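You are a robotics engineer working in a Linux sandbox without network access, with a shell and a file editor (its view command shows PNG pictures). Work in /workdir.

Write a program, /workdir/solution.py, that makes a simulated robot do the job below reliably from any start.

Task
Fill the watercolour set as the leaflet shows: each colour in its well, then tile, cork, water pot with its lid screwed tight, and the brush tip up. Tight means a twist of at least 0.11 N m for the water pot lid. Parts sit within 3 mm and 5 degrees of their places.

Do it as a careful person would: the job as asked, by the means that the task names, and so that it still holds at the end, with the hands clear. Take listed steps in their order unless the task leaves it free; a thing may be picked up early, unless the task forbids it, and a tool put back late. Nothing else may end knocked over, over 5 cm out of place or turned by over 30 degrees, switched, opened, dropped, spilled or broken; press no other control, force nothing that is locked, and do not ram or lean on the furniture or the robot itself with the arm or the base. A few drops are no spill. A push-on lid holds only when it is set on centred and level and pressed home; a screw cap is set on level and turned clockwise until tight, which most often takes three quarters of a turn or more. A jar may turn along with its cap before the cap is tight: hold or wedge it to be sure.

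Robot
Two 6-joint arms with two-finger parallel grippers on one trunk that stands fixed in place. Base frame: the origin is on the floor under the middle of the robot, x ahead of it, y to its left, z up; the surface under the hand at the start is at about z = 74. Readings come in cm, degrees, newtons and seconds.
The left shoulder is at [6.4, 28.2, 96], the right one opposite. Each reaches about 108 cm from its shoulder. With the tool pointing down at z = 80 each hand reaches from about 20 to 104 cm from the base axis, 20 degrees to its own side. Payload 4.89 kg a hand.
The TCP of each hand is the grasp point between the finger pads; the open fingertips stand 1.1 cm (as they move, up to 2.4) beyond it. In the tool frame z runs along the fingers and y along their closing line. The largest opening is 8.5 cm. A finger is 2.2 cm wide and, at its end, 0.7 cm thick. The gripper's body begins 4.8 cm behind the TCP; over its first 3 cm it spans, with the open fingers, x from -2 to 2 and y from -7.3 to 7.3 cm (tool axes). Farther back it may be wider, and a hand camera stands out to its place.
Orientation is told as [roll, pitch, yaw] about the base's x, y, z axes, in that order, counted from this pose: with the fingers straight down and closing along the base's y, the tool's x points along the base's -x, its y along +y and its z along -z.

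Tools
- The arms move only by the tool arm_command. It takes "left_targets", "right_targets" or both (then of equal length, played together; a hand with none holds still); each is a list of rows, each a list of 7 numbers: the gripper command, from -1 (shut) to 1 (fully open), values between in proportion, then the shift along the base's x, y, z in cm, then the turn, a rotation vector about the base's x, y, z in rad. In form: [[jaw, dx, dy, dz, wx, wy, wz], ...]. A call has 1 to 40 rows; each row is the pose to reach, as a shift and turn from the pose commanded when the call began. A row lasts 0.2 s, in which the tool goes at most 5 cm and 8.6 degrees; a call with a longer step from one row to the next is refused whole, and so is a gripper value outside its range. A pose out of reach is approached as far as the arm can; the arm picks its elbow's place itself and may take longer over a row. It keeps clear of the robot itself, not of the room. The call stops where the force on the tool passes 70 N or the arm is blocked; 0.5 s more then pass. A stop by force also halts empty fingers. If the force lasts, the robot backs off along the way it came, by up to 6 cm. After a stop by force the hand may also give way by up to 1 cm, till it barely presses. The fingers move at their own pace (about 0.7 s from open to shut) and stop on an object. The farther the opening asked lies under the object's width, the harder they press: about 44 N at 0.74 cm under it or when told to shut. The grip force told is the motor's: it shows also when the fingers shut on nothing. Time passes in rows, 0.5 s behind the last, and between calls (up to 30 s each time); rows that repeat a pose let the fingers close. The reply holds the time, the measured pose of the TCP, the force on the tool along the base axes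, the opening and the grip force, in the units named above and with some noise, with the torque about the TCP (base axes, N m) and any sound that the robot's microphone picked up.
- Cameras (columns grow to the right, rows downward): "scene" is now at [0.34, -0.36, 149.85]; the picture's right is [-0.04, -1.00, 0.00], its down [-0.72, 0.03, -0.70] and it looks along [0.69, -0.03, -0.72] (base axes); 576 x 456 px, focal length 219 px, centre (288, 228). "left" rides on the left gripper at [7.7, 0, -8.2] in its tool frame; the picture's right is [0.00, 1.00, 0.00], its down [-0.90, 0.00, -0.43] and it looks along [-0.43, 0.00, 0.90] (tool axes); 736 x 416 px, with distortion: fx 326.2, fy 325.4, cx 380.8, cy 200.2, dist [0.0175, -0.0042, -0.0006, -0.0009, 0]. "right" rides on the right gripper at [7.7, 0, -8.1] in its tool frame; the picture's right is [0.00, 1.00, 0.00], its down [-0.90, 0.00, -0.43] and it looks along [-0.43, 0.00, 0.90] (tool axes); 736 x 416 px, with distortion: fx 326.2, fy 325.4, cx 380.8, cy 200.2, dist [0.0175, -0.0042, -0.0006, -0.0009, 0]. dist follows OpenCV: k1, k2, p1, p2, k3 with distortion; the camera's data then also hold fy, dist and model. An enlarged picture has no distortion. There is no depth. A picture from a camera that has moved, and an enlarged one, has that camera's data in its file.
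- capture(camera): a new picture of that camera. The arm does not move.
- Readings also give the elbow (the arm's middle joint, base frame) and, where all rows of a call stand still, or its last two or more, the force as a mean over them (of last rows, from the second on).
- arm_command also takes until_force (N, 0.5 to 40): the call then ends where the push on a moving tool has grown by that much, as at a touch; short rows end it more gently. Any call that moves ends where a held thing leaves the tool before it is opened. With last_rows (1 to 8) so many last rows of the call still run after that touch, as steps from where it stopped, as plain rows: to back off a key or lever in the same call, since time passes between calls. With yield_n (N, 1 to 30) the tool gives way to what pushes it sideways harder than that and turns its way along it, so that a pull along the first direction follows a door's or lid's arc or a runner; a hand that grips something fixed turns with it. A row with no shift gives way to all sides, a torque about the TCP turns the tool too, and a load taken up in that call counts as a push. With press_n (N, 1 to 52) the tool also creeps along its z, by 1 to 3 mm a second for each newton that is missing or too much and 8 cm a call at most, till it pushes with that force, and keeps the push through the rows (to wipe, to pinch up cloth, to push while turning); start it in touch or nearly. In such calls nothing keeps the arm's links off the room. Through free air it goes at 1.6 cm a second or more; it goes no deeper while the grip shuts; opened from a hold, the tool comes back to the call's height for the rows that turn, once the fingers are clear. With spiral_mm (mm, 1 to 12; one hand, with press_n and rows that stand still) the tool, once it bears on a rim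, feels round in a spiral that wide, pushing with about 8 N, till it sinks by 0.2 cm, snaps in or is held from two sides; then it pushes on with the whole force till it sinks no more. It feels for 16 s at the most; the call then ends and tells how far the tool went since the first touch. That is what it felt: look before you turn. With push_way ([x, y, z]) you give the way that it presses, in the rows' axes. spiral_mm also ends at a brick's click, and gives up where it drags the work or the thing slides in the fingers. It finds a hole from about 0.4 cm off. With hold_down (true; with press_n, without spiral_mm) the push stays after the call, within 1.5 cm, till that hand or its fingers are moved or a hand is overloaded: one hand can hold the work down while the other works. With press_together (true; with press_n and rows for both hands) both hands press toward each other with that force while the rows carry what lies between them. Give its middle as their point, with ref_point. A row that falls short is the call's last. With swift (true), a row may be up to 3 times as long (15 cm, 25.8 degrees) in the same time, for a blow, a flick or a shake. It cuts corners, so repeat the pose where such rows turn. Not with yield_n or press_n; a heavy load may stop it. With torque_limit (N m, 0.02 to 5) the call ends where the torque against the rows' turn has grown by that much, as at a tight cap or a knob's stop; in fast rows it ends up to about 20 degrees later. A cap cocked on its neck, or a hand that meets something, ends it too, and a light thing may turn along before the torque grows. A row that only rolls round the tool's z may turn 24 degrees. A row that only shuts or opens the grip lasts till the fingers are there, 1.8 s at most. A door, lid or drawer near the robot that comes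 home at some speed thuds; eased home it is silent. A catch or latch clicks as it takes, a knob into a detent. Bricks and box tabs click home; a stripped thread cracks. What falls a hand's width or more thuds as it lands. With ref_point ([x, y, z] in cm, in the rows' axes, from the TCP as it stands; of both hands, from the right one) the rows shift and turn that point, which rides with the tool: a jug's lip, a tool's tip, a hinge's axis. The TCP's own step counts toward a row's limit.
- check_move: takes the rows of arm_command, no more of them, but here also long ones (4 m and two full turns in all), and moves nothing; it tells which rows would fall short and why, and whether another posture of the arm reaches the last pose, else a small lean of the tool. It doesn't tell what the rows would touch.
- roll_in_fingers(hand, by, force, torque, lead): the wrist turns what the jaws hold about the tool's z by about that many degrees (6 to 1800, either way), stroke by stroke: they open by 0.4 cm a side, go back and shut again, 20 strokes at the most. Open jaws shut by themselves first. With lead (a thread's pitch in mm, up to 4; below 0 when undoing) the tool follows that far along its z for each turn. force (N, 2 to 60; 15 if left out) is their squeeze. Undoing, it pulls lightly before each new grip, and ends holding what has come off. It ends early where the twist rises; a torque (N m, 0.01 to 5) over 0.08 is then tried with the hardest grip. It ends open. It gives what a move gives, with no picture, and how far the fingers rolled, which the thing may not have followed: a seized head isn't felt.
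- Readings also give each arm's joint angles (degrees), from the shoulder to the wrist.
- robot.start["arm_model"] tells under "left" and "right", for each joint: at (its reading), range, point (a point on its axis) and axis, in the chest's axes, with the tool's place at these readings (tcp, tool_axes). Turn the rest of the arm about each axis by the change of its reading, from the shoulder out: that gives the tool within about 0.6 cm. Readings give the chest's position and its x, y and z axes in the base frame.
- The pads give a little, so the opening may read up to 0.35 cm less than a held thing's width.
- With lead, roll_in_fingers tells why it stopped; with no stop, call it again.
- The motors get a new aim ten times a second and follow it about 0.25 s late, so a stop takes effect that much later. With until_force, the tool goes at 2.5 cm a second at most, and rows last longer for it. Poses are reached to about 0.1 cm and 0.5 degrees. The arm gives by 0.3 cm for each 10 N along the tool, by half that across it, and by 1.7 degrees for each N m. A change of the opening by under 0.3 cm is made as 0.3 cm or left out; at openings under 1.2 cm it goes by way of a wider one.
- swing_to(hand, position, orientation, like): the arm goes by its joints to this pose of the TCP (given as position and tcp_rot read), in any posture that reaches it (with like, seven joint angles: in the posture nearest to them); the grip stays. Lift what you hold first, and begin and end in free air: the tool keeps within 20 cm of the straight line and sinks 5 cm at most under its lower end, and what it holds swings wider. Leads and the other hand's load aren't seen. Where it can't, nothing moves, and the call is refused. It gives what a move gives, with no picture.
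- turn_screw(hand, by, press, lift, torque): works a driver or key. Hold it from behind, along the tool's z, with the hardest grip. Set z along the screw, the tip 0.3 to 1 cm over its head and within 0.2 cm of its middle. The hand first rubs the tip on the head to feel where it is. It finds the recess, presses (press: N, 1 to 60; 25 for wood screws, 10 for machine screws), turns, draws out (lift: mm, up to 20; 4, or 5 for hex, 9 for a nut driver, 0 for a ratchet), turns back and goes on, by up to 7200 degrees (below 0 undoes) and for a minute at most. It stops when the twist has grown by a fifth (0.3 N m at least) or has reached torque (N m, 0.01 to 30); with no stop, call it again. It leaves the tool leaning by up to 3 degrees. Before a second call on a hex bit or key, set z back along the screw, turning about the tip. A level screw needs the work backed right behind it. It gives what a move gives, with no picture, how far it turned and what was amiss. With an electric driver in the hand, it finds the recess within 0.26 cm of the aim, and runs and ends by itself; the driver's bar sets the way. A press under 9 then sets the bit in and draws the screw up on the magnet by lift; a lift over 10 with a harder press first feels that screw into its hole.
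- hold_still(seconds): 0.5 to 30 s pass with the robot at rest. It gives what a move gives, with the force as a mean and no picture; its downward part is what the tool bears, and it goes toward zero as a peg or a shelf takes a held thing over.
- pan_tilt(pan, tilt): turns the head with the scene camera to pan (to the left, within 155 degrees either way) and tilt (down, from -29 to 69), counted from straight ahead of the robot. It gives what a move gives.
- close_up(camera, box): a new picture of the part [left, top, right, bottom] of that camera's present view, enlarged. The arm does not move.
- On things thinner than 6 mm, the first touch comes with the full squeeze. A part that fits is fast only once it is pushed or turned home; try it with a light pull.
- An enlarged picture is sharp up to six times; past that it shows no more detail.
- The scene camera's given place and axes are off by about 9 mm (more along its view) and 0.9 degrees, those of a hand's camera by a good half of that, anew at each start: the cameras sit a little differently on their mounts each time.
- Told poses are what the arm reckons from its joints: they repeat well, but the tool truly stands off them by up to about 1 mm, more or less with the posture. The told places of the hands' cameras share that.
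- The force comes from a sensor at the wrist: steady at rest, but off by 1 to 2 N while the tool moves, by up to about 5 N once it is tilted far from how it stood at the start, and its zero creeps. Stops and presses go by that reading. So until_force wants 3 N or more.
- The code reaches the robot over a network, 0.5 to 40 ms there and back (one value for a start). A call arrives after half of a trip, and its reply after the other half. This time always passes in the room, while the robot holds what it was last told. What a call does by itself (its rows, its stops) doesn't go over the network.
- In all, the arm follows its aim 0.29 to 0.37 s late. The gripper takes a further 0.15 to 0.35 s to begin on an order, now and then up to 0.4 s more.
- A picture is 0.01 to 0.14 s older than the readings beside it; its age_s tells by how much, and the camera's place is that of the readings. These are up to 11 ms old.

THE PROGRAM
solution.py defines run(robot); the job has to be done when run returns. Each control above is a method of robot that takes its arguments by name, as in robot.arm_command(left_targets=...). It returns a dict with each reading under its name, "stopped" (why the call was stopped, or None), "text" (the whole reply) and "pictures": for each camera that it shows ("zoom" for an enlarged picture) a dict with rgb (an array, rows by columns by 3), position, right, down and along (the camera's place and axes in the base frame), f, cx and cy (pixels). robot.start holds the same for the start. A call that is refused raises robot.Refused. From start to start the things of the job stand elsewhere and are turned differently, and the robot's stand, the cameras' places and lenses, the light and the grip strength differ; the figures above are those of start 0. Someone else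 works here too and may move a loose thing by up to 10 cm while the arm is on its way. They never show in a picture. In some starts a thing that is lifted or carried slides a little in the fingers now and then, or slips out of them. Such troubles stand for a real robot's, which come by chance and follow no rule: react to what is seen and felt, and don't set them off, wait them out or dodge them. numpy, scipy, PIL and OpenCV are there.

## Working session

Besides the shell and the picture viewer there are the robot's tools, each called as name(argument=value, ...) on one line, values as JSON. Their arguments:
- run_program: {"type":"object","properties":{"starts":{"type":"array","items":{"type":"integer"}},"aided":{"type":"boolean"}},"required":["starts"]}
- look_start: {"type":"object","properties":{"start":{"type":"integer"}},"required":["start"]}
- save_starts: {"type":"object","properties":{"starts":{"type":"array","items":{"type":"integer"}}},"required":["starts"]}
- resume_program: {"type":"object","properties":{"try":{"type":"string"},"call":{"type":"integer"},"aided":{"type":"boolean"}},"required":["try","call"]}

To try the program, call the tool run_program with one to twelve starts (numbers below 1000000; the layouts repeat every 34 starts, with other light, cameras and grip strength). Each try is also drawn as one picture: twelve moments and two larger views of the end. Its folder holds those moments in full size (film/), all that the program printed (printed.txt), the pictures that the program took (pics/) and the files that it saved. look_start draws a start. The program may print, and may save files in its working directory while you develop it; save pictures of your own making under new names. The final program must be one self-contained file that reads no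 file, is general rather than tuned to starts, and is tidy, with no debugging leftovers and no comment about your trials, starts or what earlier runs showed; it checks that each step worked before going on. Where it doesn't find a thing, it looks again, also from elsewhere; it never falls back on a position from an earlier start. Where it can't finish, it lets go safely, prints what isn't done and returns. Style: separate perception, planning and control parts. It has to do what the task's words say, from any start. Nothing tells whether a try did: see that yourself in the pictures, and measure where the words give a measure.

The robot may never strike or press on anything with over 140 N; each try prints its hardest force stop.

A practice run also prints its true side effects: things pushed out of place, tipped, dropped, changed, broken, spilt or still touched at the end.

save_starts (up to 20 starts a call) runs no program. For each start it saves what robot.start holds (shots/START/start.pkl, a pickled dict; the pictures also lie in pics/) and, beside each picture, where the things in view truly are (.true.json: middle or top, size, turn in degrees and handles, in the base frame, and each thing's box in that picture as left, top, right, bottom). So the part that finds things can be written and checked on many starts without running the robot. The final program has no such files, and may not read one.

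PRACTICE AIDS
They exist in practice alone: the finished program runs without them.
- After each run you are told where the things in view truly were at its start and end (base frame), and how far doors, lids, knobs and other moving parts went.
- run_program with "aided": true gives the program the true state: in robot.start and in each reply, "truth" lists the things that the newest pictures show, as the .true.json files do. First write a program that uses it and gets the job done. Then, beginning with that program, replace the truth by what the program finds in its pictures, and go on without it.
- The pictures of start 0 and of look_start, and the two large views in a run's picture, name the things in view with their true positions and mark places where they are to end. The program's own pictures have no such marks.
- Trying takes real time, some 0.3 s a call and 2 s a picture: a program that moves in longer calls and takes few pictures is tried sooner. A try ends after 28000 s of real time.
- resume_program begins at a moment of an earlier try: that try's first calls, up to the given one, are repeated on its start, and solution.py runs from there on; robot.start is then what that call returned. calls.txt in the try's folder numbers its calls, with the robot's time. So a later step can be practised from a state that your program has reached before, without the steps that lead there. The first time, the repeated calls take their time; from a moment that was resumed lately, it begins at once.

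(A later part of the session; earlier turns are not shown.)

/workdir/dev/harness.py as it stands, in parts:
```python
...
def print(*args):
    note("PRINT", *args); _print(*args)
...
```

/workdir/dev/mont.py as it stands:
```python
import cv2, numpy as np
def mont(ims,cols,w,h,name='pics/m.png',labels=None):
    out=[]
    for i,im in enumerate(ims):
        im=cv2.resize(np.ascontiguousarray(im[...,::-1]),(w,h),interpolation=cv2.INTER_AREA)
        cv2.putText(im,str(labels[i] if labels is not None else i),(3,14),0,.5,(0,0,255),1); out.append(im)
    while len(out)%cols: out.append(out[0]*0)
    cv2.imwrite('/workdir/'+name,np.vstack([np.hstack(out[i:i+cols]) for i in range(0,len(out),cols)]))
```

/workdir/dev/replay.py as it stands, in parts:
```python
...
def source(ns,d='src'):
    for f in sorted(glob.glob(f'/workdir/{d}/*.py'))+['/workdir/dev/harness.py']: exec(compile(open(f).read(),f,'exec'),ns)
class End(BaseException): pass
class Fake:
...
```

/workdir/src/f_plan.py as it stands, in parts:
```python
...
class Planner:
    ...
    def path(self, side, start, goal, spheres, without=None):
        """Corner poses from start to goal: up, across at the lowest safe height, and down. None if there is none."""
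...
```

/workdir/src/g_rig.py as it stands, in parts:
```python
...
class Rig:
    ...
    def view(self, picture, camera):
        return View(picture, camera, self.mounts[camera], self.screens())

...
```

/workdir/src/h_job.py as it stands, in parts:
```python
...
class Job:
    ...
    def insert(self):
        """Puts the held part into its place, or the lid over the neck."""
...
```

```bash
cd /workdir && sed -n 260,580p src/h_job.py
```

```text
    def holding(self):
        load = self.load
        return load is not None and load.narrowest - 0.45 < self.rig.opening(load.side) < load.width + 0.3

    def check_hold(self):
        if not self.holding():
            raise Setback("the part has slipped out")

    def measure_load(self, view):
        """Finds how the part sits in the fingers; tells whether the picture shows that."""
        self.check_hold()
        load, tool = self.load, self.rig.tool_in(view)
        holder = HOLDER.body.moved(self.place.holder).grown(-0.05)
        fit = fit_in_hand(load.shape, tool, load.in_hand, Z * (fingertip(load.width) - 0.6), view, [holder])
        note("in hand", fit.supports, step_between(load.in_hand, inverse(tool) @ fit.pose))
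        if fit.support > 0.45:
            load.in_hand = nearest_likeness(load.shape, inverse(tool) @ fit.pose, load.in_hand)
        load.thing.pose = tool @ load.in_hand
        return fit.support > 0.45

    # Putting a part down

    def let_go(self, room):
        """Opens the fingers and draws the hand back."""
        rig, load = self.rig, self.load
        load.thing.pose = rig.tool(load.side) @ load.in_hand
        rig.set_jaws(load.side, load.width + room)
        self.load, rig.held_width[load.side] = None, None
        rig.draw_back(load.side, STAND_OFF)

    def set_down(self, ups):
        """Sets the held part down on free, flat ground, with one of some axes up."""
        rig, load = self.rig, self.load
        stop = self.planner.resting_stop(load, ups)
        if stop is None:
            raise Setback("there is no room to set the part down")
        note("stop", stop)
        self.travel(load.side, load.tool_for(shifted(stop, 1.5 * Z)))
        self.measure_load(rig.look(load.side))
        rig.move(load.side, [load.tool_for(shifted(stop, -0.3 * Z))], stride=0.15, settle=1, until_force=4.0)
        self.let_go(1.2)

    def put_aside(self):
        """Sets the held part down on free ground, or failing that on whatever is under it."""
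        rig, load = self.rig, self.load
        up = up_axis(rig.tool(load.side) @ load.in_hand)
        try:
            rig.lift(load.side, 1.5)
            self.set_down([X] if load.shape is BRUSH else [Z] if up[2] > 0 else [Z, up])
        except Setback as setback:
            print(f"{load.name}: {setback}")
        if self.holding():
            rig.move(load.side, [shifted(rig.aims[load.side], -15 * Z)], stride=0.4, until_force=4.0)
            self.let_go(1.2)

    # Putting a part into its place

    def measure_holder(self, view):
        place = self.place
        screens = [box.grown(0.25) for thing in place.things for box in thing.boxes()
                   if not thing.seated_as and np.linalg.norm(thing.pose[:3, 3] - place.holder[:3, 3]) < 28]
        fit = follow_slab(place.filled_holder(), place.holder, view, screens)
        note("holder", fit.supports, step_between(place.holder, fit.pose))
        if fit.support < 0.5:
            raise Setback("the holder isn't where it was")
        place.move_holder(fit.pose)

    def sight(self):
        """Measures the held part and its place in one picture."""
        load, place = self.load, self.place
        view = self.rig.look(load.side)
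        if not self.measure_load(view):
            raise Setback("the part doesn't show in the fingers")
        self.measure_holder(view)
        if load.name == "lid":
            pot = place.seated("pot")
            screens = [box.grown(0.15) for box in load.thing.boxes()] + place.screens_around(pot)
            fit = fit_pose(POT, pot.pose, [view], 0.15, leeway(0.1, 0.2, spin=1.0, rise=0.02), screens)
            note("pot", fit.supports, step_between(pot.pose, fit.pose))
            if fit.support < 0.4:
                raise Setback("the pot isn't where it was")
            pot.pose = fit.pose

    def tool_over_seat(self, spin, height):
        return self.load.tool_for(shifted(self.place.seat(self.load.name) @ spin, height * Z))

    def line_up(self, spin):
        """Holds the part over its seat, till a picture shows it nearly in line."""
        height = depth_of(self.load.name) + 1.0
        for _ in range(3):
            goal = self.tool_over_seat(spin, height)
            if gap_between(self.rig.tool(self.load.side), goal)[0] > 2.5:
                self.travel(self.load.side, goal)
            elif self.rig.move(self.load.side, [goal], stride=0.6):
                raise Setback("the part can't be lined up")
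            self.sight()
            distance, angle = gap_between(goal, self.tool_over_seat(spin, height))
            if distance < 0.2 and angle < 2.0:
                return

    def lower(self, spin):
        """Lowers the part by touch and tells whether it went in. On the rim it is pushed, then felt round with."""
        rig, side, depth = self.rig, self.load.side, depth_of(self.load.name)
        seated = self.tool_over_seat(spin, 0)

        def on_rim():
            self.check_hold()
            return rig.tool(side)[2, 3] - seated[2, 3] > min(0.6 * depth, 0.7)

        way = [shifted(seated, height * Z) for height in (depth + 0.6, -0.3)]
        rig.move(side, way, stride=0.12, settle=1, until_force=4.0)
        note("down", rig.force(side), step_between(seated, rig.tool(side)))
        for search in ({}, {"spiral_mm": 3.0}):
            if on_rim():
                rig.move(side, [], settle=15, press_n=8.0, push_way=[0.0, 0.0, -1.0], **search)
                note("spiral", search, rig.force(side), step_between(seated, rig.tool(side)))
        return not on_rim()

    def insert(self):
        """Puts the held part into its place, or the lid over the neck."""
        spin = self.planner.seat_for(self.load)
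        if spin is None:
            raise Setback("the grip doesn't suit the place")
        for _ in range(3):
            self.line_up(spin)
            if self.lower(spin):
                return
            self.rig.lift(self.load.side, 0.8)
        raise Setback("the part doesn't go into its place")

    def check_seat(self, thing, name, side):
        """Looks whether a part that was let go of sits in its place."""
        place, view = self.place, self.rig.look(side)
        self.measure_holder(view)
        seat = nearest_likeness(thing.shape, place.seat(name), thing.pose)
        screens = place.screens_around(thing)
        held = fit_pose(thing.shape, seat, [view], 0.15, leeway(0.1, 0.3, spin=1.5, rise=0.03), screens)
        free = fit_pose(thing.shape, seat, [view], 0.5, leeway(0.4, 8.0), screens)
        fit = free if free.support > held.support + 0.15 else held
        thing.pose = nearest_likeness(thing.shape, fit.pose, seat)
        note("seated", name, held.support, free.support, step_between(seat, held.pose), step_between(seat, free.pose))
        if fit.support < 0.6 or not place.sits(thing, name):
            raise Setback("the part doesn't sit in its place")
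        thing.seated_as = name

    # The lid

    def turn_lid(self, degrees, pace, **options):
        """Turns the tool clockwise about the lid's middle."""
        side = self.load.side
        centre = pose_of((self.rig.aims[side] @ self.load.in_hand)[:3, 3])
        count = max(1, int(abs(degrees) / pace))
        turns = [centre @ pose_of(rotation=turn(Z, -angle)) @ inverse(centre)
                 for angle in np.linspace(0, degrees, count + 1)[1:]]
        return self.rig.follow(side, [motion @ self.rig.aims[side] for motion in turns + turns[-1:]], **options)

    def regrip_lid(self):
        """Opens the fingers, turns the wrist back and takes the lid again, centred and at the same height."""
        rig, load = self.rig, self.load
        side, linkage = load.side, rig.linkages[load.side]
        lid = rig.tool(side) @ load.in_hand
        position = lid[:3, 3] + Z * (LID_GRIP_HEIGHT + 0.1 + fingertip(load.width))
        rig.set_jaws(side, load.width + 1.2)
        rig.move(side, [linkage.with_spin(position, -Z, -LID_STROKE)])
        rig.set_jaws(side, load.width - SQUEEZE)
        self.check_hold()
        load.in_hand = inverse(rig.tool(side)) @ lid

    def tighten(self, zero):
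        """Turns the lid on a degree at a time, pressing the holder down; tells whether it comes to bear the twist."""
        side, twists = self.load.side, [0.0] * 3
        for _ in range(18):
            self.turn_lid(1.0, 1.0, press_n=3 * LID_PRESS)
            twists.append(self.rig.twist(side) - zero)
            note("twist", twists[-1], self.rig.force(side), self.rig.tool(side))
            if twists[-1] > 1.9 * LID_TWIST or np.mean(twists[-3:]) > 1.6 * LID_TWIST:
                note("held twist", twists[-3:])
                return True
        return False

    def screw_lid(self):
        """Turns the lid clockwise under a light push, stroke by stroke, till it is tight."""
        rig, side = self.rig, self.load.side
        zero = rig.twist(side)
        for _ in range(24):
            room = LID_STROKE - rig.linkages[side].spin(rig.tool(side))
            if room < 20:
                self.regrip_lid()
                zero = rig.twist(side)
            else:
                snug = self.turn_lid(min(room - 12, 115), 3.0, press_n=LID_PRESS, torque_limit=0.8 * LID_TWIST)
                if snug and self.tighten(zero):
                    return
            note("stroke", rig.tool(side), rig.force(side), rig.twist(side) - zero)
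            self.check_hold()
        raise Setback("the lid doesn't get tight")

    # The whole job

    def choose(self, name):
        """Finds and measures the named part: the thing, its next move and the pictures. None if it isn't ready yet."""
        place, planner = self.place, self.planner
        self.search([name])
        thing = place.naming().get(name)
        if thing is None:
            raise Setback("the part isn't in sight")
        transfer = planner.transfer(thing, name, self.working)
        side, tool = (transfer.side, transfer.tool) if transfer else planner.nearest_arm(thing)
        views = self.inspect(thing, side, tool)
        if views is None:
            raise Setback("the part isn't where it was seen")
        if place.naming().get(name) is not thing:
            return None
        rival = place.rival(name)
        if rival:
            note("PRINT rival", rival)
            self.inspect(rival, *planner.nearest_arm(rival))
            return None
        if thing.misfit(name) > 25 + 5 * thing.doubts:
            place.refute(thing)
            raise Setback("the pan doesn't show that paint")
        if name != "lid" and place.sits(thing, name):
            thing.seated_as = name
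            return None
        transfer = planner.transfer(thing, name, side)
        drag = planner.drag(thing) if transfer is None or place.misses_at(thing) > 1 else None
        if drag:
            self.draw_out(thing, drag)
            return None
        if transfer is None:
            place.shunned.clear()
            raise Setback("no grip on the part is free")
        note("transfer", name, transfer.side, transfer.cost, transfer.opening, transfer.grip.width, transfer.tool, transfer.up, transfer.grip.skew)
        return thing, transfer, views

    def advance(self, name):
        """Brings the named part one move nearer to its place."""
        choice = self.choose(name)
        if choice is None:
            return
        thing, transfer, views = choice
        on_pot = name == "lid" and gap_between(thing.pose, self.place.seat(name))[0] < 0.7
        try:
            self.grasp(thing, name, transfer, views)
        except Setback:
            self.place.shunned.append(transfer.tool)
            raise
        if not on_pot:
            if self.rig.lift(transfer.side, 1.5):
                raise Setback("the part didn't come up")
            if transfer.up is not None:
                self.set_down([transfer.up])
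                return
            self.insert()
        if name == "lid":
            self.screw_lid()
        self.let_go(RELEASE)
        self.check_seat(thing, name, transfer.side)

    def clear_hands(self):
        """Sets down what is still held and draws the hand back."""
        rig, load = self.rig, self.load
        if self.holding():
            if load.name == "lid" and gap_between(rig.tool(load.side) @ load.in_hand, self.place.seat("lid"))[0] < 0.6:
                self.let_go(1.2)
            else:
                self.put_aside()
        if self.load:
            self.place.things.remove(load.thing)
            self.load, rig.held_width[load.side] = None, None
            rig.set_jaws(load.side, load.width + RELEASE)
        if self.working:
            rig.draw_back(self.working, 2.0)

    def retire(self):
        """Lets go of what is held and takes the hand out of the way, as far as the robot can."""
        for step in (self.clear_hands, self.park):
            try:
                step()
            except Setback as setback:
                print(f"While letting go: {setback}")

    def undone(self):
        return [name for name in STEPS if not (self.place and self.place.seated(name))]

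    def prepare(self):
        for _ in range(3):
            try:
                return self.start()
            except Setback as setback:
                print(f"{setback}; starting again")
        raise Setback("the set can't be made out")

    def fill(self):
        """Always works on the first step that isn't done, and looks over the whole set at the end."""
        self.prepare()
        tries = dict.fromkeys(STEPS, 0)
        while self.undone():
            name = self.undone()[0]
            tries[name] += 1
            if tries[name] > ATTEMPTS:
                raise Setback(f"{name} doesn't get into its place")
            try:
                self.advance(name)
                if not self.undone():
                    self.survey()
            except Setback as setback:
                print(f"{name}: {setback}; looking again")
                self.setbacks += 1
                self.clear_hands()
                self.survey()


def run(robot):
    job = Job(robot)
    try:
        job.fill()
    except Setback as setback:
        print(f"Giving up: {setback}")
        job.retire()
    print("Not done: " + ", ".join(job.undone()) if job.undone() else "The set is filled.")
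```

```bash
cd /workdir && cat src/d2_detect.py; cat dev/t49.py; cat dev/ed.py; cat dev/replay.py; cat dev/build.py
```

```text
# --------------------------------------------------------------------------------------
# Perception: finding things with no guess, naming the paints, calibrating the cameras
# --------------------------------------------------------------------------------------

def plan_view(view, centre, half, resolution):
    """The picture laid onto the level plane through `centre`; rows run along x and columns along y."""
    xs, ys = (centre[axis] + np.arange(-half[axis], half[axis], 1 / resolution) for axis in (0, 1))
    points = np.stack([*np.meshgrid(xs, ys, indexing="ij"), np.full((len(xs), len(ys)), centre[2])], axis=-1)
    return view.sample(view.project(points)), view.inside(points), points


def find_slab(view, slab, centre, half, headings):
    """The best level pose of a slab whose middle is within `half` of `centre`, by a sweep over places and headings."""
    radius = np.ceil(np.hypot(*slab.size[:2]) / 2) + 4
    image, seen, points = plan_view(view, centre, np.add(half, radius), 5)
    rows, columns = (cv2.Sobel(image, -1, *order) / 8 for order in ((0, 1), (1, 0)))
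    energy = (rows ** 2 + columns ** 2).sum(axis=2) + (0.03 * (0.15 + image.mean(axis=2))) ** 2
    field = np.dstack([(rows ** 2 - columns ** 2).sum(axis=2), 2 * (rows * columns).sum(axis=2)])
    field = field * (seen / energy)[..., None]
    field = np.ascontiguousarray(cv2.GaussianBlur(field.astype(np.float32), (0, 0), 1.5)[::2, ::2])
    side, peaks = int(5 * radius), []
    for angle in headings:
        pose = pose_of(centre, turn(Z, angle))
        edges = slab.edges(carry(inverse(pose), view.eye)).moved(pose)
        flat = view.eye + (edges.points - view.eye) * ((centre[2] - view.eye[2]) / (edges.points[:, 2:] - view.eye[2]))
        cells = np.clip(np.round((flat - centre + radius)[:, :2] * 2.5).astype(int), 0, side - 1)
        east, north = edges.tangents[:, 0], edges.tangents[:, 1]
        template = np.zeros((side, side, 2), np.float32)
        np.add.at(template, tuple(cells.T), np.column_stack([north ** 2 - east ** 2, -2 * east * north]))
        _, score, _, (column, row) = cv2.minMaxLoc(cv2.matchTemplate(field, template, cv2.TM_CCORR))
        peaks.append((score, pose_of(points[2 * row, 2 * column] + (radius, radius, 0), pose[:3, :3])))
    peaks.sort(key=lambda peak: -peak[0])
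    prior = leeway(1.5, 1.0, spin=4.0, rise=1.0)
    return max((fit_pose(slab, pose, [view], 0.7, prior) for _, pose in peaks[:5]), key=lambda fit: fit.support)


def parallelogram(outline):
    """Centre and side vectors of the parallelogram around an outline, and the share of it that the outline fills."""
    moments = cv2.moments(outline)
    spread = np.array([[moments["mu20"], moments["mu11"]], [moments["mu11"], moments["mu02"]]]) / moments["m00"]
    stretch = np.linalg.cholesky(spread + 0.05 * np.eye(2))
    corners = cv2.boxPoints(cv2.minAreaRect((outline[:, 0] @ np.linalg.inv(stretch).T).astype(np.float32))) @ stretch.T
    sides = np.array([corners[1] - corners[0], corners[3] - corners[0]])
    return corners.mean(axis=0), sides, moments["m00"] / abs(np.linalg.det(sides))


def even_patches(view, ground):
    """Patches of even colour and of a part's size: (middle pixel, sides in pixels, fill, point near the ground)."""
    middle = view.at_height(view.size / 2, TABLE_HEIGHT)
    shrink = min(1.0, 18 / view.scale(middle))
    image = cv2.resize(view.image, None, fx=shrink, fy=shrink, interpolation=cv2.INTER_AREA)
    image = cv2.GaussianBlur(image, (0, 0), 0.7)
    slope = np.sqrt(sum((cv2.Sobel(image, -1, *order) ** 2).sum(axis=2) for order in ((0, 1), (1, 0)))) / 8
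    slope /= 0.15 + image.mean(axis=2)
    patches = []
    for level in (0.08, 0.05, 0.03, 0.018, 0.011):
        even = cv2.morphologyEx((slope < level).astype(np.uint8), cv2.MORPH_OPEN, np.ones((3, 3), np.uint8))
        outlines, nesting = cv2.findContours(even, cv2.RETR_CCOMP, cv2.CHAIN_APPROX_SIMPLE)
        for outline, links in zip(outlines, nesting[0] if outlines else ()):
            area = cv2.contourArea(outline)
            if links[3] >= 0 or not 50 < area < 40000 or area < 0.75 * cv2.contourArea(cv2.convexHull(outline)):
                continue
            centre, sides, fill = parallelogram(cv2.convexHull(outline))
            widths = abs(np.linalg.det(sides)) / np.linalg.norm(sides[::-1], axis=1)
            centre, sides = (centre + 0.5) / shrink - 0.5, sides * (1 + 3.2 / widths)[:, None] / shrink
            point = view.at_height(centre, TABLE_HEIGHT + 2.0)
            near = 1.5 / shrink
            known = any(np.abs(centre - other[0]).max() < near and
                        abs(abs(np.linalg.det(sides) / np.linalg.det(other[1])) - 1) < 0.15 for other in patches)
            floor = None if known else ground(point)
            if floor is not None:
                patches.append((centre, sides, fill, view.at_height(centre, floor + 1.4)))
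    return patches


def standing_on_ground(view, shape, pose, ground):
    """The pose slid along the line of sight till the shape rests on the ground."""
    for _ in range(2):
        middle = middle_of(shape, pose)
        floor = ground(middle)
        if floor is None:
            return None
        pose = shifted(pose, view.at_height(view.project(middle), floor + sag_of(shape, pose[:3, :3])) - middle)
    return pose


def poses_for_patch(view, shape, patch, ground):
    """Resting poses of a shape in which one of its faces would show as the patch."""
    centre, sides, fill, point = patch
    ray = view.rays(centre)
    rim = view.rays(centre + np.vstack([sides, -sides]) / 2)
    rim *= np.linalg.norm(point - view.eye) / (rim @ ray)[:, None]
    spans = rim[:2] - rim[2:]
    for face, order, sign in itertools.product(shape.faces, ((0, 1), (1, 0)), (1, -1)):
        if (fill > 0.9 or order[0]) if face.oval else fill < 0.8:
            continue
        flat = (spans[list(order)] / face.size[:, None]).T
        _, scales, ways = np.linalg.svd(flat)
        if not 0.82 < scales[0] < 1.16 or scales[1] < 0.25 * scales[0]:
            continue
        axes = flat / scales[0] + sign * np.sqrt(1 - (scales[1] / scales[0]) ** 2) * np.outer(ray, ways[1])
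        axes[:, 1] *= -np.sign(np.cross(*axes.T) @ ray)
        frame = pose_of(point, np.column_stack([axes, np.cross(*axes.T)]))
        upright = abs(face.frame[2, 2]) > 0.5
        spins = (0, 22, 45, 68) if face.oval and shape is POT else (0,) if upright else (0, 180)
        for spin in spins:
            pose = frame @ pose_of(rotation=turn(Z, spin)) @ inverse(face.frame)
            if pose[2, 2] > 0.79 or np.abs(pose[2, :2]).max() > 0.96 or (shape is PAN and pose[2, 2] < -0.9):
                pose = standing_on_ground(view, shape, pose, ground)
                if pose is not None:
                    yield pose


def poses_for_brush(view, ground):
    """Lying poses of the brush along long teal patches."""
    red, green, blue = view.blurred(1.0).transpose(2, 0, 1)
    teal = (np.minimum(green, blue) > 1.35 * red + 0.02) & (green > 0.7 * blue)
    teal = cv2.morphologyEx(teal.astype(np.uint8), cv2.MORPH_CLOSE, np.ones((5, 5), np.uint8))
    for outline in cv2.findContours(teal, cv2.RETR_EXTERNAL, cv2.CHAIN_APPROX_NONE)[0]:
        floor = ground(view.at_height(outline[:, 0].mean(axis=0), TABLE_HEIGHT + 2.0))
        if len(outline) < 30 or floor is None:
            continue
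        points = view.at_height(outline[:, 0], floor + 1.0)
        centre = points.mean(axis=0)
        way = np.linalg.svd(points - centre, full_matrices=False)[2][0]
        along = (points - centre) @ way
        if 5.5 < np.ptp(along) < 10.5:
            for sign in (1, -1):
                butt = centre + way * (along.max() + along.min()) / 2 - sign * way * BRUSH.profile[3, 0] / 2
                yield pose_of(butt, align(Z, sign * way))


def face_colour(view, face, pose):
    """The colour of a face, or None if the picture doesn't show it."""
    spots = carry(pose, face.spots())
    spots = Edges(spots, spots, spots).only(view.inside(spots)).past(view.eye, view.screens).points
    if len(spots) < 10 or unit(view.eye - spots[0]) @ (pose @ face.frame)[:3, 2] < 0.2:
        return None
    return np.median(view.sample(view.project(spots), 1.0), axis=0)


def brightness_around(view, shape, pose):
    """How bright the ground is around a part."""
    ring = Edges.circle(middle_of(shape, pose), 0.8 * shape.size.max(), 1.0).points
    return np.median(view.sample(view.project(ring), 1.0).mean(axis=1))


def overturned(pose):
    """The pose of a pan that fills the same space the other way up."""
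    return pose @ pose_of(Z * PAN.size[2], turn(X, 180))


def painted_bottom(view, shape, pose):
    """Whether what is taken for the upturned bottom of a pan is plainly darker than its rim, as only paint is."""
    shares = paint_of(view, overturned(pose)) if shape is PAN and pose[2, 2] < -0.7 else None
    return shares is not None and shares.mean() < 0.8


def colours_agree(view, shape, pose):
    """Whether the picture shows the shape's own colours at that pose."""
    if shape is BRUSH:
        return True
    for like in likenesses(shape, pose)[:4]:
        for face in shape.faces:
            colour = face_colour(view, face, like)
            if colour is None or (shape is PAN and face is shape.faces[0]):
                continue
            red, green, blue = colour + 0.02
            side = (like @ face.frame)[2, 2] < 0.7
            if shape is LID:
                agrees = blue > 1.25 * red and blue > 1.15 * green
            elif shape is CORK:
                agrees = red > (1.6 if side else 1.9) * blue and red > 1.1 * green
            elif shape is POT:
                agrees = red < (1.3 if side else 1.12) * green and 0.6 * green < blue < 1.3 * green
            else:
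                agrees = max(red, green, blue) < (1.9 if side else 1.35) * min(red, green, blue)
                agrees &= side or colour.mean() > 0.6 * brightness_around(view, shape, pose)
            if not agrees:
                return False
    return True


class Sighting:
    """A shape seen at a pose, and how well the picture bears that out."""

    def __init__(self, shape, fit):
        self.shape, self.pose, self.support = shape, fit.pose, fit.support
        self.middle = middle_of(shape, fit.pose)
        self.score = fit.support + 0.15 * (fit.pose[2, 2] > 0.75 or shape is BRUSH)


def overlap(first, second):
    """Whether two things (with shape and pose) would stand in one another."""
    return any(one.shape.body.moved(one.pose).distance(middle_of(other.shape, other.pose)) < 0.5
               for one, other in ((first, second), (second, first)))


def shows_seated(view, pixel, box):
    """Whether a pixel looks at a box that stands in a well."""
    return box.hides(view.eye, view.at_height([pixel], box.pose[2, 3] - box.half[2] + WELL_DEPTH))[0]


def detect(view, shapes, ground, screens=(), seated=()):
    """The parts that a picture shows, apart from those whose boxes are given as seated.

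    `ground` gives the height under a point, or None outside the workplace.
    """
    patches = [patch for patch in even_patches(view, ground)
               if not any(shows_seated(view, patch[0], box) for box in seated)]
    sightings = []
    for shape in shapes:
        guesses = poses_for_brush(view, ground) if shape is BRUSH else (
            pose for patch in patches for pose in poses_for_patch(view, shape, patch, ground))
        for guess in guesses:
            if not colours_agree(view, shape, guess) or rough_support(view, shape, guess) < 0.55:
                continue
            fit = fit_pose(shape, guess, [view], 0.35, leeway(0.7, 6.0, spin=10.0, rise=0.3), screens)
            if painted_bottom(view, shape, fit.pose):
                fit.pose = overturned(fit.pose)
            whole = view.inside(shape.body.moved(fit.pose).corners(), margin=-10).all()
            resting = fit.pose[2, 2] > 0.82 or np.abs(fit.pose[2, :3]).max() > 0.93 or shape is BRUSH
            if fit.support > 0.55 and whole and resting and colours_agree(view, shape, fit.pose):
                sightings.append(Sighting(shape, fit))
    kept = []
    for sighting in sorted(sightings, key=lambda sighting: -sighting.score):
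        if not any(overlap(sighting, other) for other in kept):
            kept.append(sighting)
    return kept


def measure_part(shape, pose, views, ground, screens):
    """The fit that best explains several close views of a part that lies near a pose."""
    guesses = [pose]
    for view in views:
        guesses += [sighting.pose for sighting in detect(view, [shape], ground, screens)
                    if np.linalg.norm(sighting.middle - middle_of(shape, pose)) < 2.5]
    if shape is PAN and pose[2, 2] < 0.7:
        guesses += [overturned(guess) for guess in guesses]
    sightings = [Sighting(shape, fit_pose(shape, guess, views, 0.5, screens=screens)) for guess in guesses]
    enough = all if shape is PAN else any
    sightings = [one for one in sightings if enough(colours_agree(view, shape, one.pose) for view in views)
                 and not all(painted_bottom(view, shape, one.pose) for view in views)]
    if not sightings:
        return Fit(pose)
    pose = fit_pose(shape, max(sightings, key=lambda one: one.score).pose, views, 0.15, screens=screens).pose
    # The arm's postures disagree by about a millimetre, so each view is judged after a small refit of its own.
    refits = [fit_pose(shape, pose, [view], 0.15, leeway(0.05, 0.3), screens) for view in views]
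    return Fit(pose, [share for refit in refits for share in refit.supports])


def rough_support(view, shape, pose):
    """The share of a shape's edge points that have an edge of the picture somewhere near."""
    edges = view.edges_of(shape, pose)
    if len(edges.points) < 20:
        return 0.0
    return Matches(view, edges, max(2.0, 0.3 * view.scale(edges.points[0]))).weights.mean()


def paint_of(view, pose):
    """A pan's paint colour as a share of the white of the rim right beside it, or None if it doesn't show."""
    rim = PAN.rim.moved(pose)
    rim = rim.only(view.inside(rim.points)).past(view.eye, view.screens + [PAN.cake.moved(pose)])
    if len(rim.points) < 10 or unit(view.eye - pose[:3, 3]) @ pose[:3, 2] < 0.25:
        return None
    across = view.sample(view.project(rim.points[:, None] + np.linspace(-0.07, 0.07, 5)[:, None] * rim.bright[:, None]))
    whites = across[np.arange(len(across)), across.sum(axis=2).argmax(axis=1)]
    paints = view.sample(view.project(rim.points - 0.33 * rim.bright + 2 * PAN.cake.half[2] * pose[:3, 2]), 1.0)
    shares = paints / np.maximum(whites, 0.05)
    darker = np.argsort(shares.sum(axis=1))[len(shares) // 6:len(shares) // 2 + 1]
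    return np.median(shares[darker], axis=0)


def paint_misfits(colour, gain_spread):
    """For each paint, how badly it explains a colour, allowing for the light's strength and for glare."""
    gains = np.exp(np.linspace(-3, 3, 25) * gain_spread)[:, None, None, None]
    glares = np.linspace(0, 0.55, 12)[:, None, None]
    shown = gains * (np.array(list(PAINTS.values())) ** 2.2 + glares ** 2.2) ** (1 / 2.2)
    misfit = (((shown - colour) / 0.05) ** 2).sum(axis=-1)
    misfit += (np.log(gains[..., 0]) / gain_spread) ** 2 + (glares[..., 0] / 0.2) ** 2
    return misfit.min(axis=(0, 1))


def find_clutter(view, board):
    """Boxes around big coloured things that lie on the table beside the board, such as a cloth."""
    centre = board[:3, 3] * (1, 1, 0) + Z * (TABLE_HEIGHT + 1.0)
    image, seen, points = plan_view(view, centre, (18, 64), 2)
    table = carry(board, [(x, y, -BOARD_SIZE[2]) for x in range(-30, -17, 2) for y in range(-30, 31, 2)])
    image = image / np.median(view.sample(view.project(table), 2.4), axis=0)
    beside = np.abs(carry(inverse(board), points)[..., 1]) > BOARD_SIZE[1] / 2 + 1
    coloured = (image.max(axis=2) > 1.7 * image.min(axis=2) + 0.05) & seen & beside
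    coloured = cv2.morphologyEx(coloured.astype(np.uint8), cv2.MORPH_OPEN, np.ones((9, 9), np.uint8))
    boxes = []
    for outline in cv2.findContours(coloured, cv2.RETR_EXTERNAL, cv2.CHAIN_APPROX_SIMPLE)[0]:
        if cv2.contourArea(outline) > 250:
            border = points[outline[:, 0, 1], outline[:, 0, 0]]
            boxes.append(Box.between(border.min(axis=0) + (2, 2, -1), border.max(axis=0) + (-2, -2, 5)))
    return boxes


def holder_as_told(view, centre, half, headings):
    """A fit of the holder by a camera that isn't calibrated yet, to which it may seem higher or lower than it is."""
    for share in (0, 0.04, -0.04, 0.08, -0.08):
        rough = find_slab(view, HOLDER, centre + share * (view.eye - centre) * Z, half, headings)
        fit = fit_pose(HOLDER, rough.pose, [view], 0.15, leeway(2.0, 3.0))
        if fit.support > 0.6:
            break
    return fit


def calibrate(views, fits, guess):
    """The holder's pose and each camera's mount, from fits of the holder made with the cameras' told poses."""
    cameras = sorted({view.camera for view in views})
    weights = [np.linalg.cholesky(np.linalg.inv(np.linalg.inv(fit.information) + np.linalg.inv(leeway(0.04, 0.06)))).T
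               for fit in fits]
    spreads = [np.repeat([0.9, 0.016] if camera == "scene" else [0.5, 0.009], 3) for camera in cameras]

    def unpack(values):
        mounts = {camera: nudged(np.eye(4), step) for camera, step in zip(cameras, values[4:].reshape(-1, 6))}
        return nudged(guess, np.r_[values[:3], 0, 0, values[3]]), mounts

    def errors(values):
        holder, mounts = unpack(values)
        seen = [weight @ step_between(fit.pose, view.told @ inverse(mounts[view.camera]) @ inverse(view.told) @ holder)
                for view, fit, weight in zip(views, fits, weights)]
        height = holder[2, 3] - HOLDER_TOP
        return np.r_[np.concatenate(seen), values[4:] / np.concatenate(spreads), height / 0.04]

    return unpack(least_squares(errors, np.zeros(4 + 6 * len(cameras)), loss="soft_l1", f_scale=2.0, x_scale="jac").x)
from t47 import *
def variant2(sway,pen=0,tol=.03):
  def fit_in_hand(shape, tool, in_hand, pads, view, screens):
    pivot = tool @ pose_of(pads)
    leans, play = ((0, 2.5, -2.5), 1.0) if shape is BRUSH else ((0,), 0.5)
    def fitted(x,z, pitch, lean, reach, spreads):
        rotation = turn(Y, pitch) @ turn(np.cross(Y, in_hand[:3, 2]), lean)
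        guess = pivot @ pose_of((x,0,z), rotation) @ inverse(pivot) @ tool @ in_hand
        change = np.kron(np.eye(2), tool[:3, :3].T)
        change[:3, 3:] = tool[:3, :3].T @ np.cross(np.eye(3), (pivot - guess)[:3, 3]).T
        change /= np.r_[spreads[0], sway, spreads[1], np.radians([spreads[3], spreads[2], spreads[3]])][:, None]
        return fit_pose(shape, guess, [view], reach, change.T @ change, screens)
    steady = fitted(0,0, 0, 0, 0.13, (0.1, 0.03, 0.4, 0.5))
    if steady.support > 0.85:
        return steady
    slides = [(0, 0)] + [turn(Z, angle + 120 * length)[:2, 0] * length for length in (0.25, 0.5) for angle in range(0, 360, 60)]
    others = [(0.0, fitted(x, z, 0, lean, 0.2, (0.25, 0.25, 4.0, play))) for x, z in slides for lean in leans]
    if max(steady.support, *(fit.support for _, fit in others)) < 0.62:
        others += [(0.1, fitted(x, z, pitch, 0, 0.35, (0.4, 0.4, 8.0, play))) for x, z, pitch in itertools.product((0, -0.7, 0.7), (0, 0.7), (0, -12, 12, -25, 25))]
    outline = view.edges_of(shape, steady.pose, screens).points
    def merit(option):
        penalty, fit = option
        motion = nearest_likeness(shape, fit.pose, steady.pose) @ inverse(steady.pose)
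        pixels = np.abs(view.project(carry(motion, outline)) - view.project(outline)).max(initial=0)
        dy=abs(middle_of(shape,inverse(tool)@fit.pose)[1]-middle_of(shape,in_hand)[1])
        return fit.support - penalty - (0.12 if pixels > 4 else 0.25) - pen*max(0,dy-tol)
    best = max(others, key=merit)
    return best[1] if merit(best) > steady.support else steady
  return fit_in_hand
V={'old':(old,0),'pin.01':(variant2(.01),1),'pin.004':(variant2(.004),1),'pen':(variant2(.06,4),1)}
if __name__=='__main__':
  rng=np.random.default_rng(int(sys.argv[2])); R=[]
  for d,sh,off in load(int(sys.argv[2])):
    if sh is BRUSH or (d['run'][-4:],d['call'])==('3017',260): continue
    v=mkview(d['view']); sc=[Box(*b) for b in d['screens']]; back=inverse(d['tool'])
    ref=V['pen'][0](sh,d['tool'],centred(sh,d['in_hand'],off),d['pads'],v,sc); true=nearest_likeness(sh,back@ref.pose,d['in_hand'])
    prior=d['in_hand']
    if sys.argv[1]=='slide':
        s=unit(rng.normal(size=3)*(1,0,1))*rng.uniform(.15,.5); P=pose_of(d['pads'])
        prior=P@pose_of(s,turn(Y,rng.uniform(-3,3)))@inverse(P)@true
    row=[]
    for f,y in V.values():
        r=f(sh,d['tool'],centred(sh,prior,y*off),d['pads'],v,sc); e=step_between(true,nearest_likeness(sh,back@r.pose,true))
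        row.append((10*abs(e[0]),10*abs(e[1]),10*abs(e[2]),np.degrees(np.linalg.norm(e[3:])),r.support,sh is LID))
    R.append(row)
    if sys.argv[1]=='real' and (np.array(row)[:,:4].max(0)>(.8,.6,1.5,1.5)).any(): print(d['run'][-4:],d['call'],d['kind'],np.round(np.array(row)[:,:5],1).tolist(),fmt(step_between(d['in_hand'],true)))
  pickle.dump(R,open(f'/tmp/t49_{sys.argv[1]}_{sys.argv[2]}.pkl','wb'))
def sub(p,a,b,n=1):
    p='/workdir/src/'+p+'.py'; s=open(p).read(); assert a in s,(p,a); open(p,'w').write(s.replace(a,b) if n==0 else s.replace(a,b,n))
def between(p,a,b,new):
    p='/workdir/src/'+p+'.py'; s=open(p).read(); i=s.index(a); j=s.index(b,i) if b else len(s); open(p,'w').write(s[:i]+new+s[j:])
"""load(run): a fake robot that replays a logged try. python dev/replay.py runs/NNN replays with the present src."""
import sys,glob,pickle,cv2,numpy as np
sys.path.insert(0,'/workdir/dev')
from mont import *
def source(ns,d='src'):
    for f in sorted(glob.glob(f'/workdir/{d}/*.py'))+['/workdir/dev/harness.py']: exec(compile(open(f).read(),f,'exec'),ns)
class End(BaseException): pass
class Fake:
    class Refused(Exception): pass
    def __init__(s,run,until=10**9):
        run=glob.glob(f'/workdir/runs/{int(run):03d}_*')[0] if str(run).isdigit() else run
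        s.log=pickle.load(open(run+'/log.pkl','rb')); s.until=until
        files=sorted((f for f in glob.glob(run+'/pics/*.png') if not f.split('/')[-1].startswith('000')),key=lambda f:int(f.split('/')[-1].split('_')[0]))
        n=sum(len(c[2]['pictures']) for c in s.log['calls'] if isinstance(c[2],dict)); files=files[len(files)-n:] if len(files)>n else files
        s.files={}
        for i,(name,kw,r) in enumerate(s.log['calls']):
            for c in (r['pictures'] if isinstance(r,dict) else ()): s.files[i,c]=files.pop(0) if files else None
        s.start=s.log['start']; s.n=0
        for c,p in s.start['pictures'].items(): p['rgb']=cv2.imread(f'{run}/pics/000_{c}.png')[...,::-1].copy()
    def reply(s,i):
        r=dict(s.log['calls'][i][2]); r['pictures']={c:dict(p,rgb=cv2.imread(s.files[i,c])[...,::-1].copy()) for c,p in r['pictures'].items()}
        return r
    def image(s,n):
        "picture of call number n (1-based)"
        return list(s.reply(n-1)['pictures'].values())[0]['rgb']
    def __getattr__(s,name):
        def call(**kw):
            if s.n>=min(s.until,len(s.log['calls'])): raise End('end')
            if s.log['calls'][s.n][0]=='hold_still' and name!='hold_still': s.n+=1
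            nm,k,r=s.log['calls'][s.n]
            if nm!=name: raise End(f'diverged at {s.n+1}: {name} for {nm}')
            s.n+=1
            if isinstance(r,str): raise s.Refused(r)
            return s.reply(s.n-1)
        return call
if __name__=='__main__':
    ns={'ECHO':True}; source(ns)
    try: ns['_run'](ns['_Recorder'](Fake(sys.argv[1],int(sys.argv[2]) if len(sys.argv)>2 else 10**9)))
    except End as e: print(e)
import sys,glob,re
src=''.join(open(f).read()+('\n' if not f.endswith('h_job.py') else '') for f in sorted(glob.glob('/workdir/src/*.py')))
if 'final' in sys.argv:
    src=re.sub(r'^ *note\(.*\)\n','',src,flags=re.M)
else:
    src+=''.join(open(f).read() for f in sys.argv[1:])+open('/workdir/dev/harness.py').read()
open('/workdir/solution.py','w').write(src)
```

```bash
cd /workdir && cat dev/t47.py | head -40; cat dev/harness.py; ls runs | tail -30; grep -h "board" runs/030_*/notes.txt | head -20
```

```text
from lib2 import *
import time
K=dict(pan=PAN,tile=TILE,cork=CORK,pot=POT,lid=LID,brush=BRUSH)
def variant(ys):
  def fit_in_hand(shape, tool, in_hand, pads, view, screens):
    pivot = tool @ pose_of(pads)
    leans, play = ((0, 2.5, -2.5), 1.0) if shape is BRUSH else ((0,), 0.5)
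    def fitted(shift, pitch, lean, reach, spreads):
        rotation = turn(Y, pitch) @ turn(np.cross(Y, in_hand[:3, 2]), lean)
        guess = pivot @ pose_of(shift, rotation) @ inverse(pivot) @ tool @ in_hand
        change = np.kron(np.eye(2), tool[:3, :3].T)
        change[:3, 3:] = tool[:3, :3].T @ np.cross(np.eye(3), (pivot - guess)[:3, 3]).T
        change /= np.r_[spreads[0], 0.06, spreads[1], np.radians([spreads[3], spreads[2], spreads[3]])][:, None]
        return fit_pose(shape, guess, [view], reach, change.T @ change, screens)
    steady = max((fitted(y*Y, 0, 0, 0.13, (0.1, 0.03, 0.4, 0.5)) for y in ys),key=lambda f:f.support)
    if steady.support > 0.85:
        return steady
    slides = [(0, 0)] + [turn(Z, angle + 120 * length)[:2, 0] * length for length in (0.25, 0.5) for angle in range(0, 360, 60)]
    others = [(0.0, fitted((x,0, z), 0, lean, 0.2, (0.25, 0.25, 4.0, play))) for x, z in slides for lean in leans]
    if max(steady.support, *(fit.support for _, fit in others)) < 0.62:
        others += [(0.1, fitted((x,0, z), pitch, 0, 0.35, (0.4, 0.4, 8.0, play))) for x, z, pitch in itertools.product((0, -0.7, 0.7), (0, 0.7), (0, -12, 12, -25, 25))]
    outline = view.edges_of(shape, steady.pose, screens).points
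    def merit(option):
        penalty, fit = option
        motion = nearest_likeness(shape, fit.pose, steady.pose) @ inverse(steady.pose)
        pixels = np.abs(view.project(carry(motion, outline)) - view.project(outline)).max(initial=0)
        return fit.support - penalty - (0.12 if pixels > 4 else 0.25)
    best = max(others, key=merit)
    return best[1] if merit(best) > steady.support else steady
  return fit_in_hand
old,three=variant((0,)),variant((0,.07,-.07))
def centred(sh,p,y): q=p.copy(); q[1,3]+=y-middle_of(sh,p)[1]; return q
def load(part):
    for f in sorted(glob.glob('/workdir/dev/held_030*.pkl'))[part::2]:
        D=pickle.load(open(f,'rb'))
        off={s:np.median([middle_of(K[d['kind']],inverse(d['tool'])@d['old'])[1] for d in D if d['view']['camera']==s]) for s in ('left','right')}
        for d in D:
            sh=K[d['kind']]
            if abs(middle_of(sh,d['in_hand'])[1])<1e-6: yield d,sh,off[d['view']['camera']]
if __name__=='__main__':

# ---- development harness (not part of the final program) ----
import pickle, time, traceback
_LOG = dict(calls=[], notes=[])
_OUT = []
Rig.force = lambda self, side: np.array(self.readings[side + '_contact_force'])
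_KIND = {id(v): k for k, v in dict(pan=PAN, tile=TILE, cork=CORK, pot=POT, lid=LID, brush=BRUSH).items()}
def _fmt(a):
    if isinstance(a, Thing):
        m = middle_of(a.shape, a.pose)
        return f"{_KIND[id(a.shape)]}({m[0]:.2f},{m[1]:.2f},{m[2]:.2f} h{heading(a.pose):.0f} t{angle_between(a.pose[:3,2],Z):.0f})"
    if isinstance(a, np.ndarray):
        if a.shape == (4, 4):
            return f"<{a[0,3]:.1f},{a[1,3]:.1f},{a[2,3]:.1f} h{heading(a):.0f} z{a[:3,2].round(2).tolist()}>"
        if a.shape == (6,):
            return "[" + " ".join(f"{x*10:.1f}" for x in a[:3]) + "mm " + " ".join(f"{x:.1f}" for x in np.degrees(a[3:])) + "d]"
        return "[" + " ".join(f"{x:.2f}" for x in a.ravel()) + "]"
    if isinstance(a, (list, tuple)):
        return "[" + " ".join(_fmt(x) for x in a) + "]"
    if isinstance(a, (float, np.floating)):
        return f"{a:.2f}"
    return str(a)
def note(*args):
    line = f"{len(_LOG['calls'])}: " + " ".join(_fmt(a) for a in args)
    _OUT.append(line)
    if globals().get("ECHO"): _print(line)
_print = print
def print(*args):
    note("PRINT", *args); _print(*args)
class _Recorder:
    def __init__(self, robot):
        self._r = robot; self.Refused = robot.Refused; self.start = robot.start
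        _LOG['start'] = self._strip(robot.start)
    def _strip(self, reply):
        out = {k: v for k, v in reply.items() if k != 'pictures'}
        out['pictures'] = {c: {k: v for k, v in p.items() if k != 'rgb'} for c, p in reply.get('pictures', {}).items()}
        return out
    def __getattr__(self, name):
        def call(**kw):
            if len(_LOG['calls']) > globals().get('MAX_CALLS', 750): raise RuntimeError('dev abort')
            try:
                reply = getattr(self._r, name)(**kw)
            except self._r.Refused as e:
                _LOG['calls'].append((name, kw, str(e))); note("REFUSED", name, e); raise
            _LOG['calls'].append((name, kw, self._strip(reply)))
            extra = [l for l in reply['text'].split('\n') if not any(l.startswith(p) for p in ('clock', 'left_', 'right_', 'chest', 'head', 'left joints', 'right joints'))]
            if name not in ('capture', 'close_up') and extra: note("  text", name, " | ".join(extra))
            return reply
        return call
_run = run
def run(robot):
    t = time.time()
    try:
        (globals().get("experiment") or _run)(_Recorder(robot))
    except Exception:
        note(traceback.format_exc()); _print(traceback.format_exc()[-600:])
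    finally:
        _print("real", round(time.time() - t), "cpu", round(time.process_time()))
        pickle.dump(_LOG, open("log.pkl", "wb")); open("notes.txt", "w").write("\n".join(_OUT) + "\n")
026_start2016
027_start2009
027_start2016
027_start2017
028_start2009
028_start2017
029_start3000
029_start3001
029_start3002
029_start3003
029_start3004
029_start3005
029_start3006
029_start3007
029_start3008
029_start3009
029_start3010
029_start3011
030_start3002
030_start3009
030_start3011
030_start3012
030_start3013
030_start3014
030_start3015
030_start3016
030_start3017
030_start3018
030_start3019
030_start3020
35: holder [79.62 -16.99 77.11] 0.01 board [83.10 -16.99 74.91] -0.01
41: holder [59.66 -12.04 77.07] 0.11 board [63.01 -12.33 74.87] 1.15
35: holder [74.60 -12.03 77.07] 0.06 board [78.09 -12.02 74.87] 0.00
35: holder [79.70 -18.78 77.09] -178.91 board [83.10 -11.96 74.89] -0.04
38: holder [69.59 -22.03 77.09] -0.07 board [73.08 -22.04 74.89] -0.06
38: holder [69.62 -17.01 77.11] 0.03 board [73.11 -17.01 74.91] 0.00
41: holder [69.63 -12.00 77.08] 0.08 board [73.12 -12.02 74.88] 0.10
38: holder [74.61 -16.98 77.04] 0.02 board [78.10 -16.97 74.84] 0.04
35: holder [79.57 -22.00 77.04] 0.06 board [83.06 -22.00 74.84] 0.02
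35: holder [79.54 -7.04 77.09] 0.01 board [83.02 -7.03 74.89] -0.05
38: holder [69.61 -12.01 77.11] 0.21 board [73.09 -11.97 74.91] 0.16
35: holder [79.60 -11.92 77.11] 0.09 board [83.09 -11.91 74.91] 0.07
```

```bash
cd /workdir && cat > dev/t51.py <<'EOF'
"""board fits on logged runs: dumps overview + rough board"""
import sys,glob,pickle,os
sys.path.insert(0,'/workdir/dev')
from replay import *
for run in sys.argv[1:]:
    ns={}; source(ns)
    fs=ns['find_slab']; got={}
    def spy(view,slab,centre,half,headings):
        r=fs(view,slab,centre,half,headings)
        if slab is ns['BOARD'] and tuple(half)==(4,4):
            got.update(view={k:v for k,v in view.__dict__.items() if k not in('screens','blurs')},centre=centre,headings=headings,fit=r.pose,support=r.support); raise End('ok')
        return r
    ns['find_slab']=spy
    try: ns['_run'](ns['_Recorder'](Fake(run)))
    except End as e: pass
    if got:
        got['view']['image']=(got['view']['image']*255).round().astype(np.uint8)
        pickle.dump(got,open('/tmp/board_'+os.path.basename(run)+'.pkl','wb'))
        p=got['fit']; print(run,p[:3,3].round(2),round(ns['heading'](p),2),round(ns['angle_between'](p[:3,2],ns['Z']),2),round(got['support'],2),got['headings'][3].round(2),flush=True)
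    else: print(run,'none')
EOF
nproc; mkdir -p /tmp/w && cd /tmp/w && ls -d /workdir/runs/030_* /workdir/runs/02[012]_* /workdir/runs/019_* | xargs -P 2 -n 4 python3 /workdir/dev/t51.py 2>&1 | grep -v "^real"
```

```text
2
/workdir/runs/019_start108 [ 73.11 -17.03  74.94] -0.12 0.05 0.86 -0.78
/workdir/runs/019_start118 [ 63.07 -11.97  74.86] 0.06 0.06 0.84 0.05
/workdir/runs/019_start113 [ 63.1  -11.97  74.91] 0.09 0.1 0.87 0.34
/workdir/runs/019_start119 [ 62.67 -12.28  75.13] 1.06 1.07 0.62 0.55
/workdir/runs/019_start116 [ 73.09 -17.02  74.86] -0.02 0.03 0.87 1.19
/workdir/runs/020_start120 [ 73.14 -17.    74.89] -0.09 0.04 0.9 1.13
/workdir/runs/019_start117 [ 62.74 -12.24  75.09] 1.1 1.04 0.56 -0.77
/workdir/runs/020_start121 [ 78.18 -12.01  74.84] 0.01 0.03 0.86 0.31
/workdir/runs/020_start123 [ 73.09 -22.04  74.94] -0.12 0.03 0.87 -0.21
/workdir/runs/020_start128 [83.14 -6.85 74.86] 0.15 0.01 0.87 0.1
/workdir/runs/021_start129 [ 73.14 -11.96  74.89] 0.01 0.03 0.88 -0.2
/workdir/runs/020_start124 [ 73.03 -17.01  74.86] -0.0 0.02 0.82 0.32
/workdir/runs/020_start125 [ 72.84 -12.3   75.06] 1.33 1.11 0.58 0.31
/workdir/runs/021_start130 [ 83.16 -12.05  74.86] 0.01 0.05 0.92 0.66
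/workdir/runs/020_start126 [ 78.07 -17.05  74.89] -0.03 0.05 0.91 0.98
/workdir/runs/021_start131 [ 63.11 -12.03  74.87] -0.1 0.07 0.88 0.53
/workdir/runs/021_start132 [83.12 -6.97 74.87] 0.02 0.06 0.84 -1.18
/workdir/runs/022_start122 [ 83.13 -12.09  74.94] -0.03 0.09 0.92 0.28
/workdir/runs/021_start133 [ 78.07 -11.96  74.89] -0.03 0.01 0.92 0.11
/workdir/runs/022_start136 [83.07 -6.97 74.85] 0.06 0.02 0.92 1.18
/workdir/runs/021_start134 [ 83.08 -11.95  74.87] 0.08 0.04 0.92 0.04
/workdir/runs/022_start137 [ 83.05 -11.95  74.84] 0.06 0.02 0.87 0.13
/workdir/runs/021_start135 [ 73.09 -16.98  74.91] -0.0 0.01 0.88 -0.04
/workdir/runs/022_start138 [ 78.03 -17.02  74.84] 0.01 0.05 0.87 1.21
/workdir/runs/022_start139 [ 78.13 -17.05  74.86] -0.02 0.06 0.89 -0.1
/workdir/runs/030_start3002 [ 83.09 -16.99  74.92] -0.01 0.04 0.89 0.56
/workdir/runs/022_start140 [ 83.08 -12.05  74.85] 0.12 0.03 0.86 -0.6
/workdir/runs/030_start3009 [ 62.83 -12.3   75.07] 1.15 1.04 0.61 0.61
/workdir/runs/022_start144 [ 77.98 -17.11  74.9 ] -0.08 0.03 0.91 0.66
/workdir/runs/030_start3011 [ 78.1  -12.02  74.86] 0.0 0.07 0.87 -0.56
/workdir/runs/022_start145 [ 73.14 -11.96  74.89] 0.08 0.02 0.87 -0.59
/workdir/runs/030_start3012 [ 83.12 -11.97  74.87] -0.04 0.07 0.92 -0.91
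/workdir/runs/030_start3013 [ 73.08 -22.04  74.89] -0.06 0.05 0.88 1.78
/workdir/runs/030_start3017 [ 83.08 -22.01  74.82] 0.02 0.02 0.87 0.23
/workdir/runs/030_start3014 [ 73.12 -17.01  74.9 ] 0.0 0.03 0.83 -0.77
/workdir/runs/030_start3018 [83.07 -7.03 74.85] -0.05 0.04 0.87 -0.78
/workdir/runs/030_start3015 [ 73.13 -12.02  74.87] 0.1 0.07 0.9 0.47
/workdir/runs/030_start3019 [ 73.11 -11.97  74.9 ] 0.16 0.05 0.85 0.79
/workdir/runs/030_start3020 [ 83.1  -11.91  74.91] 0.07 0.04 0.9 0.81
/workdir/runs/030_start3016 [ 78.11 -16.98  74.83] 0.04 0.03 0.93 0.61
```

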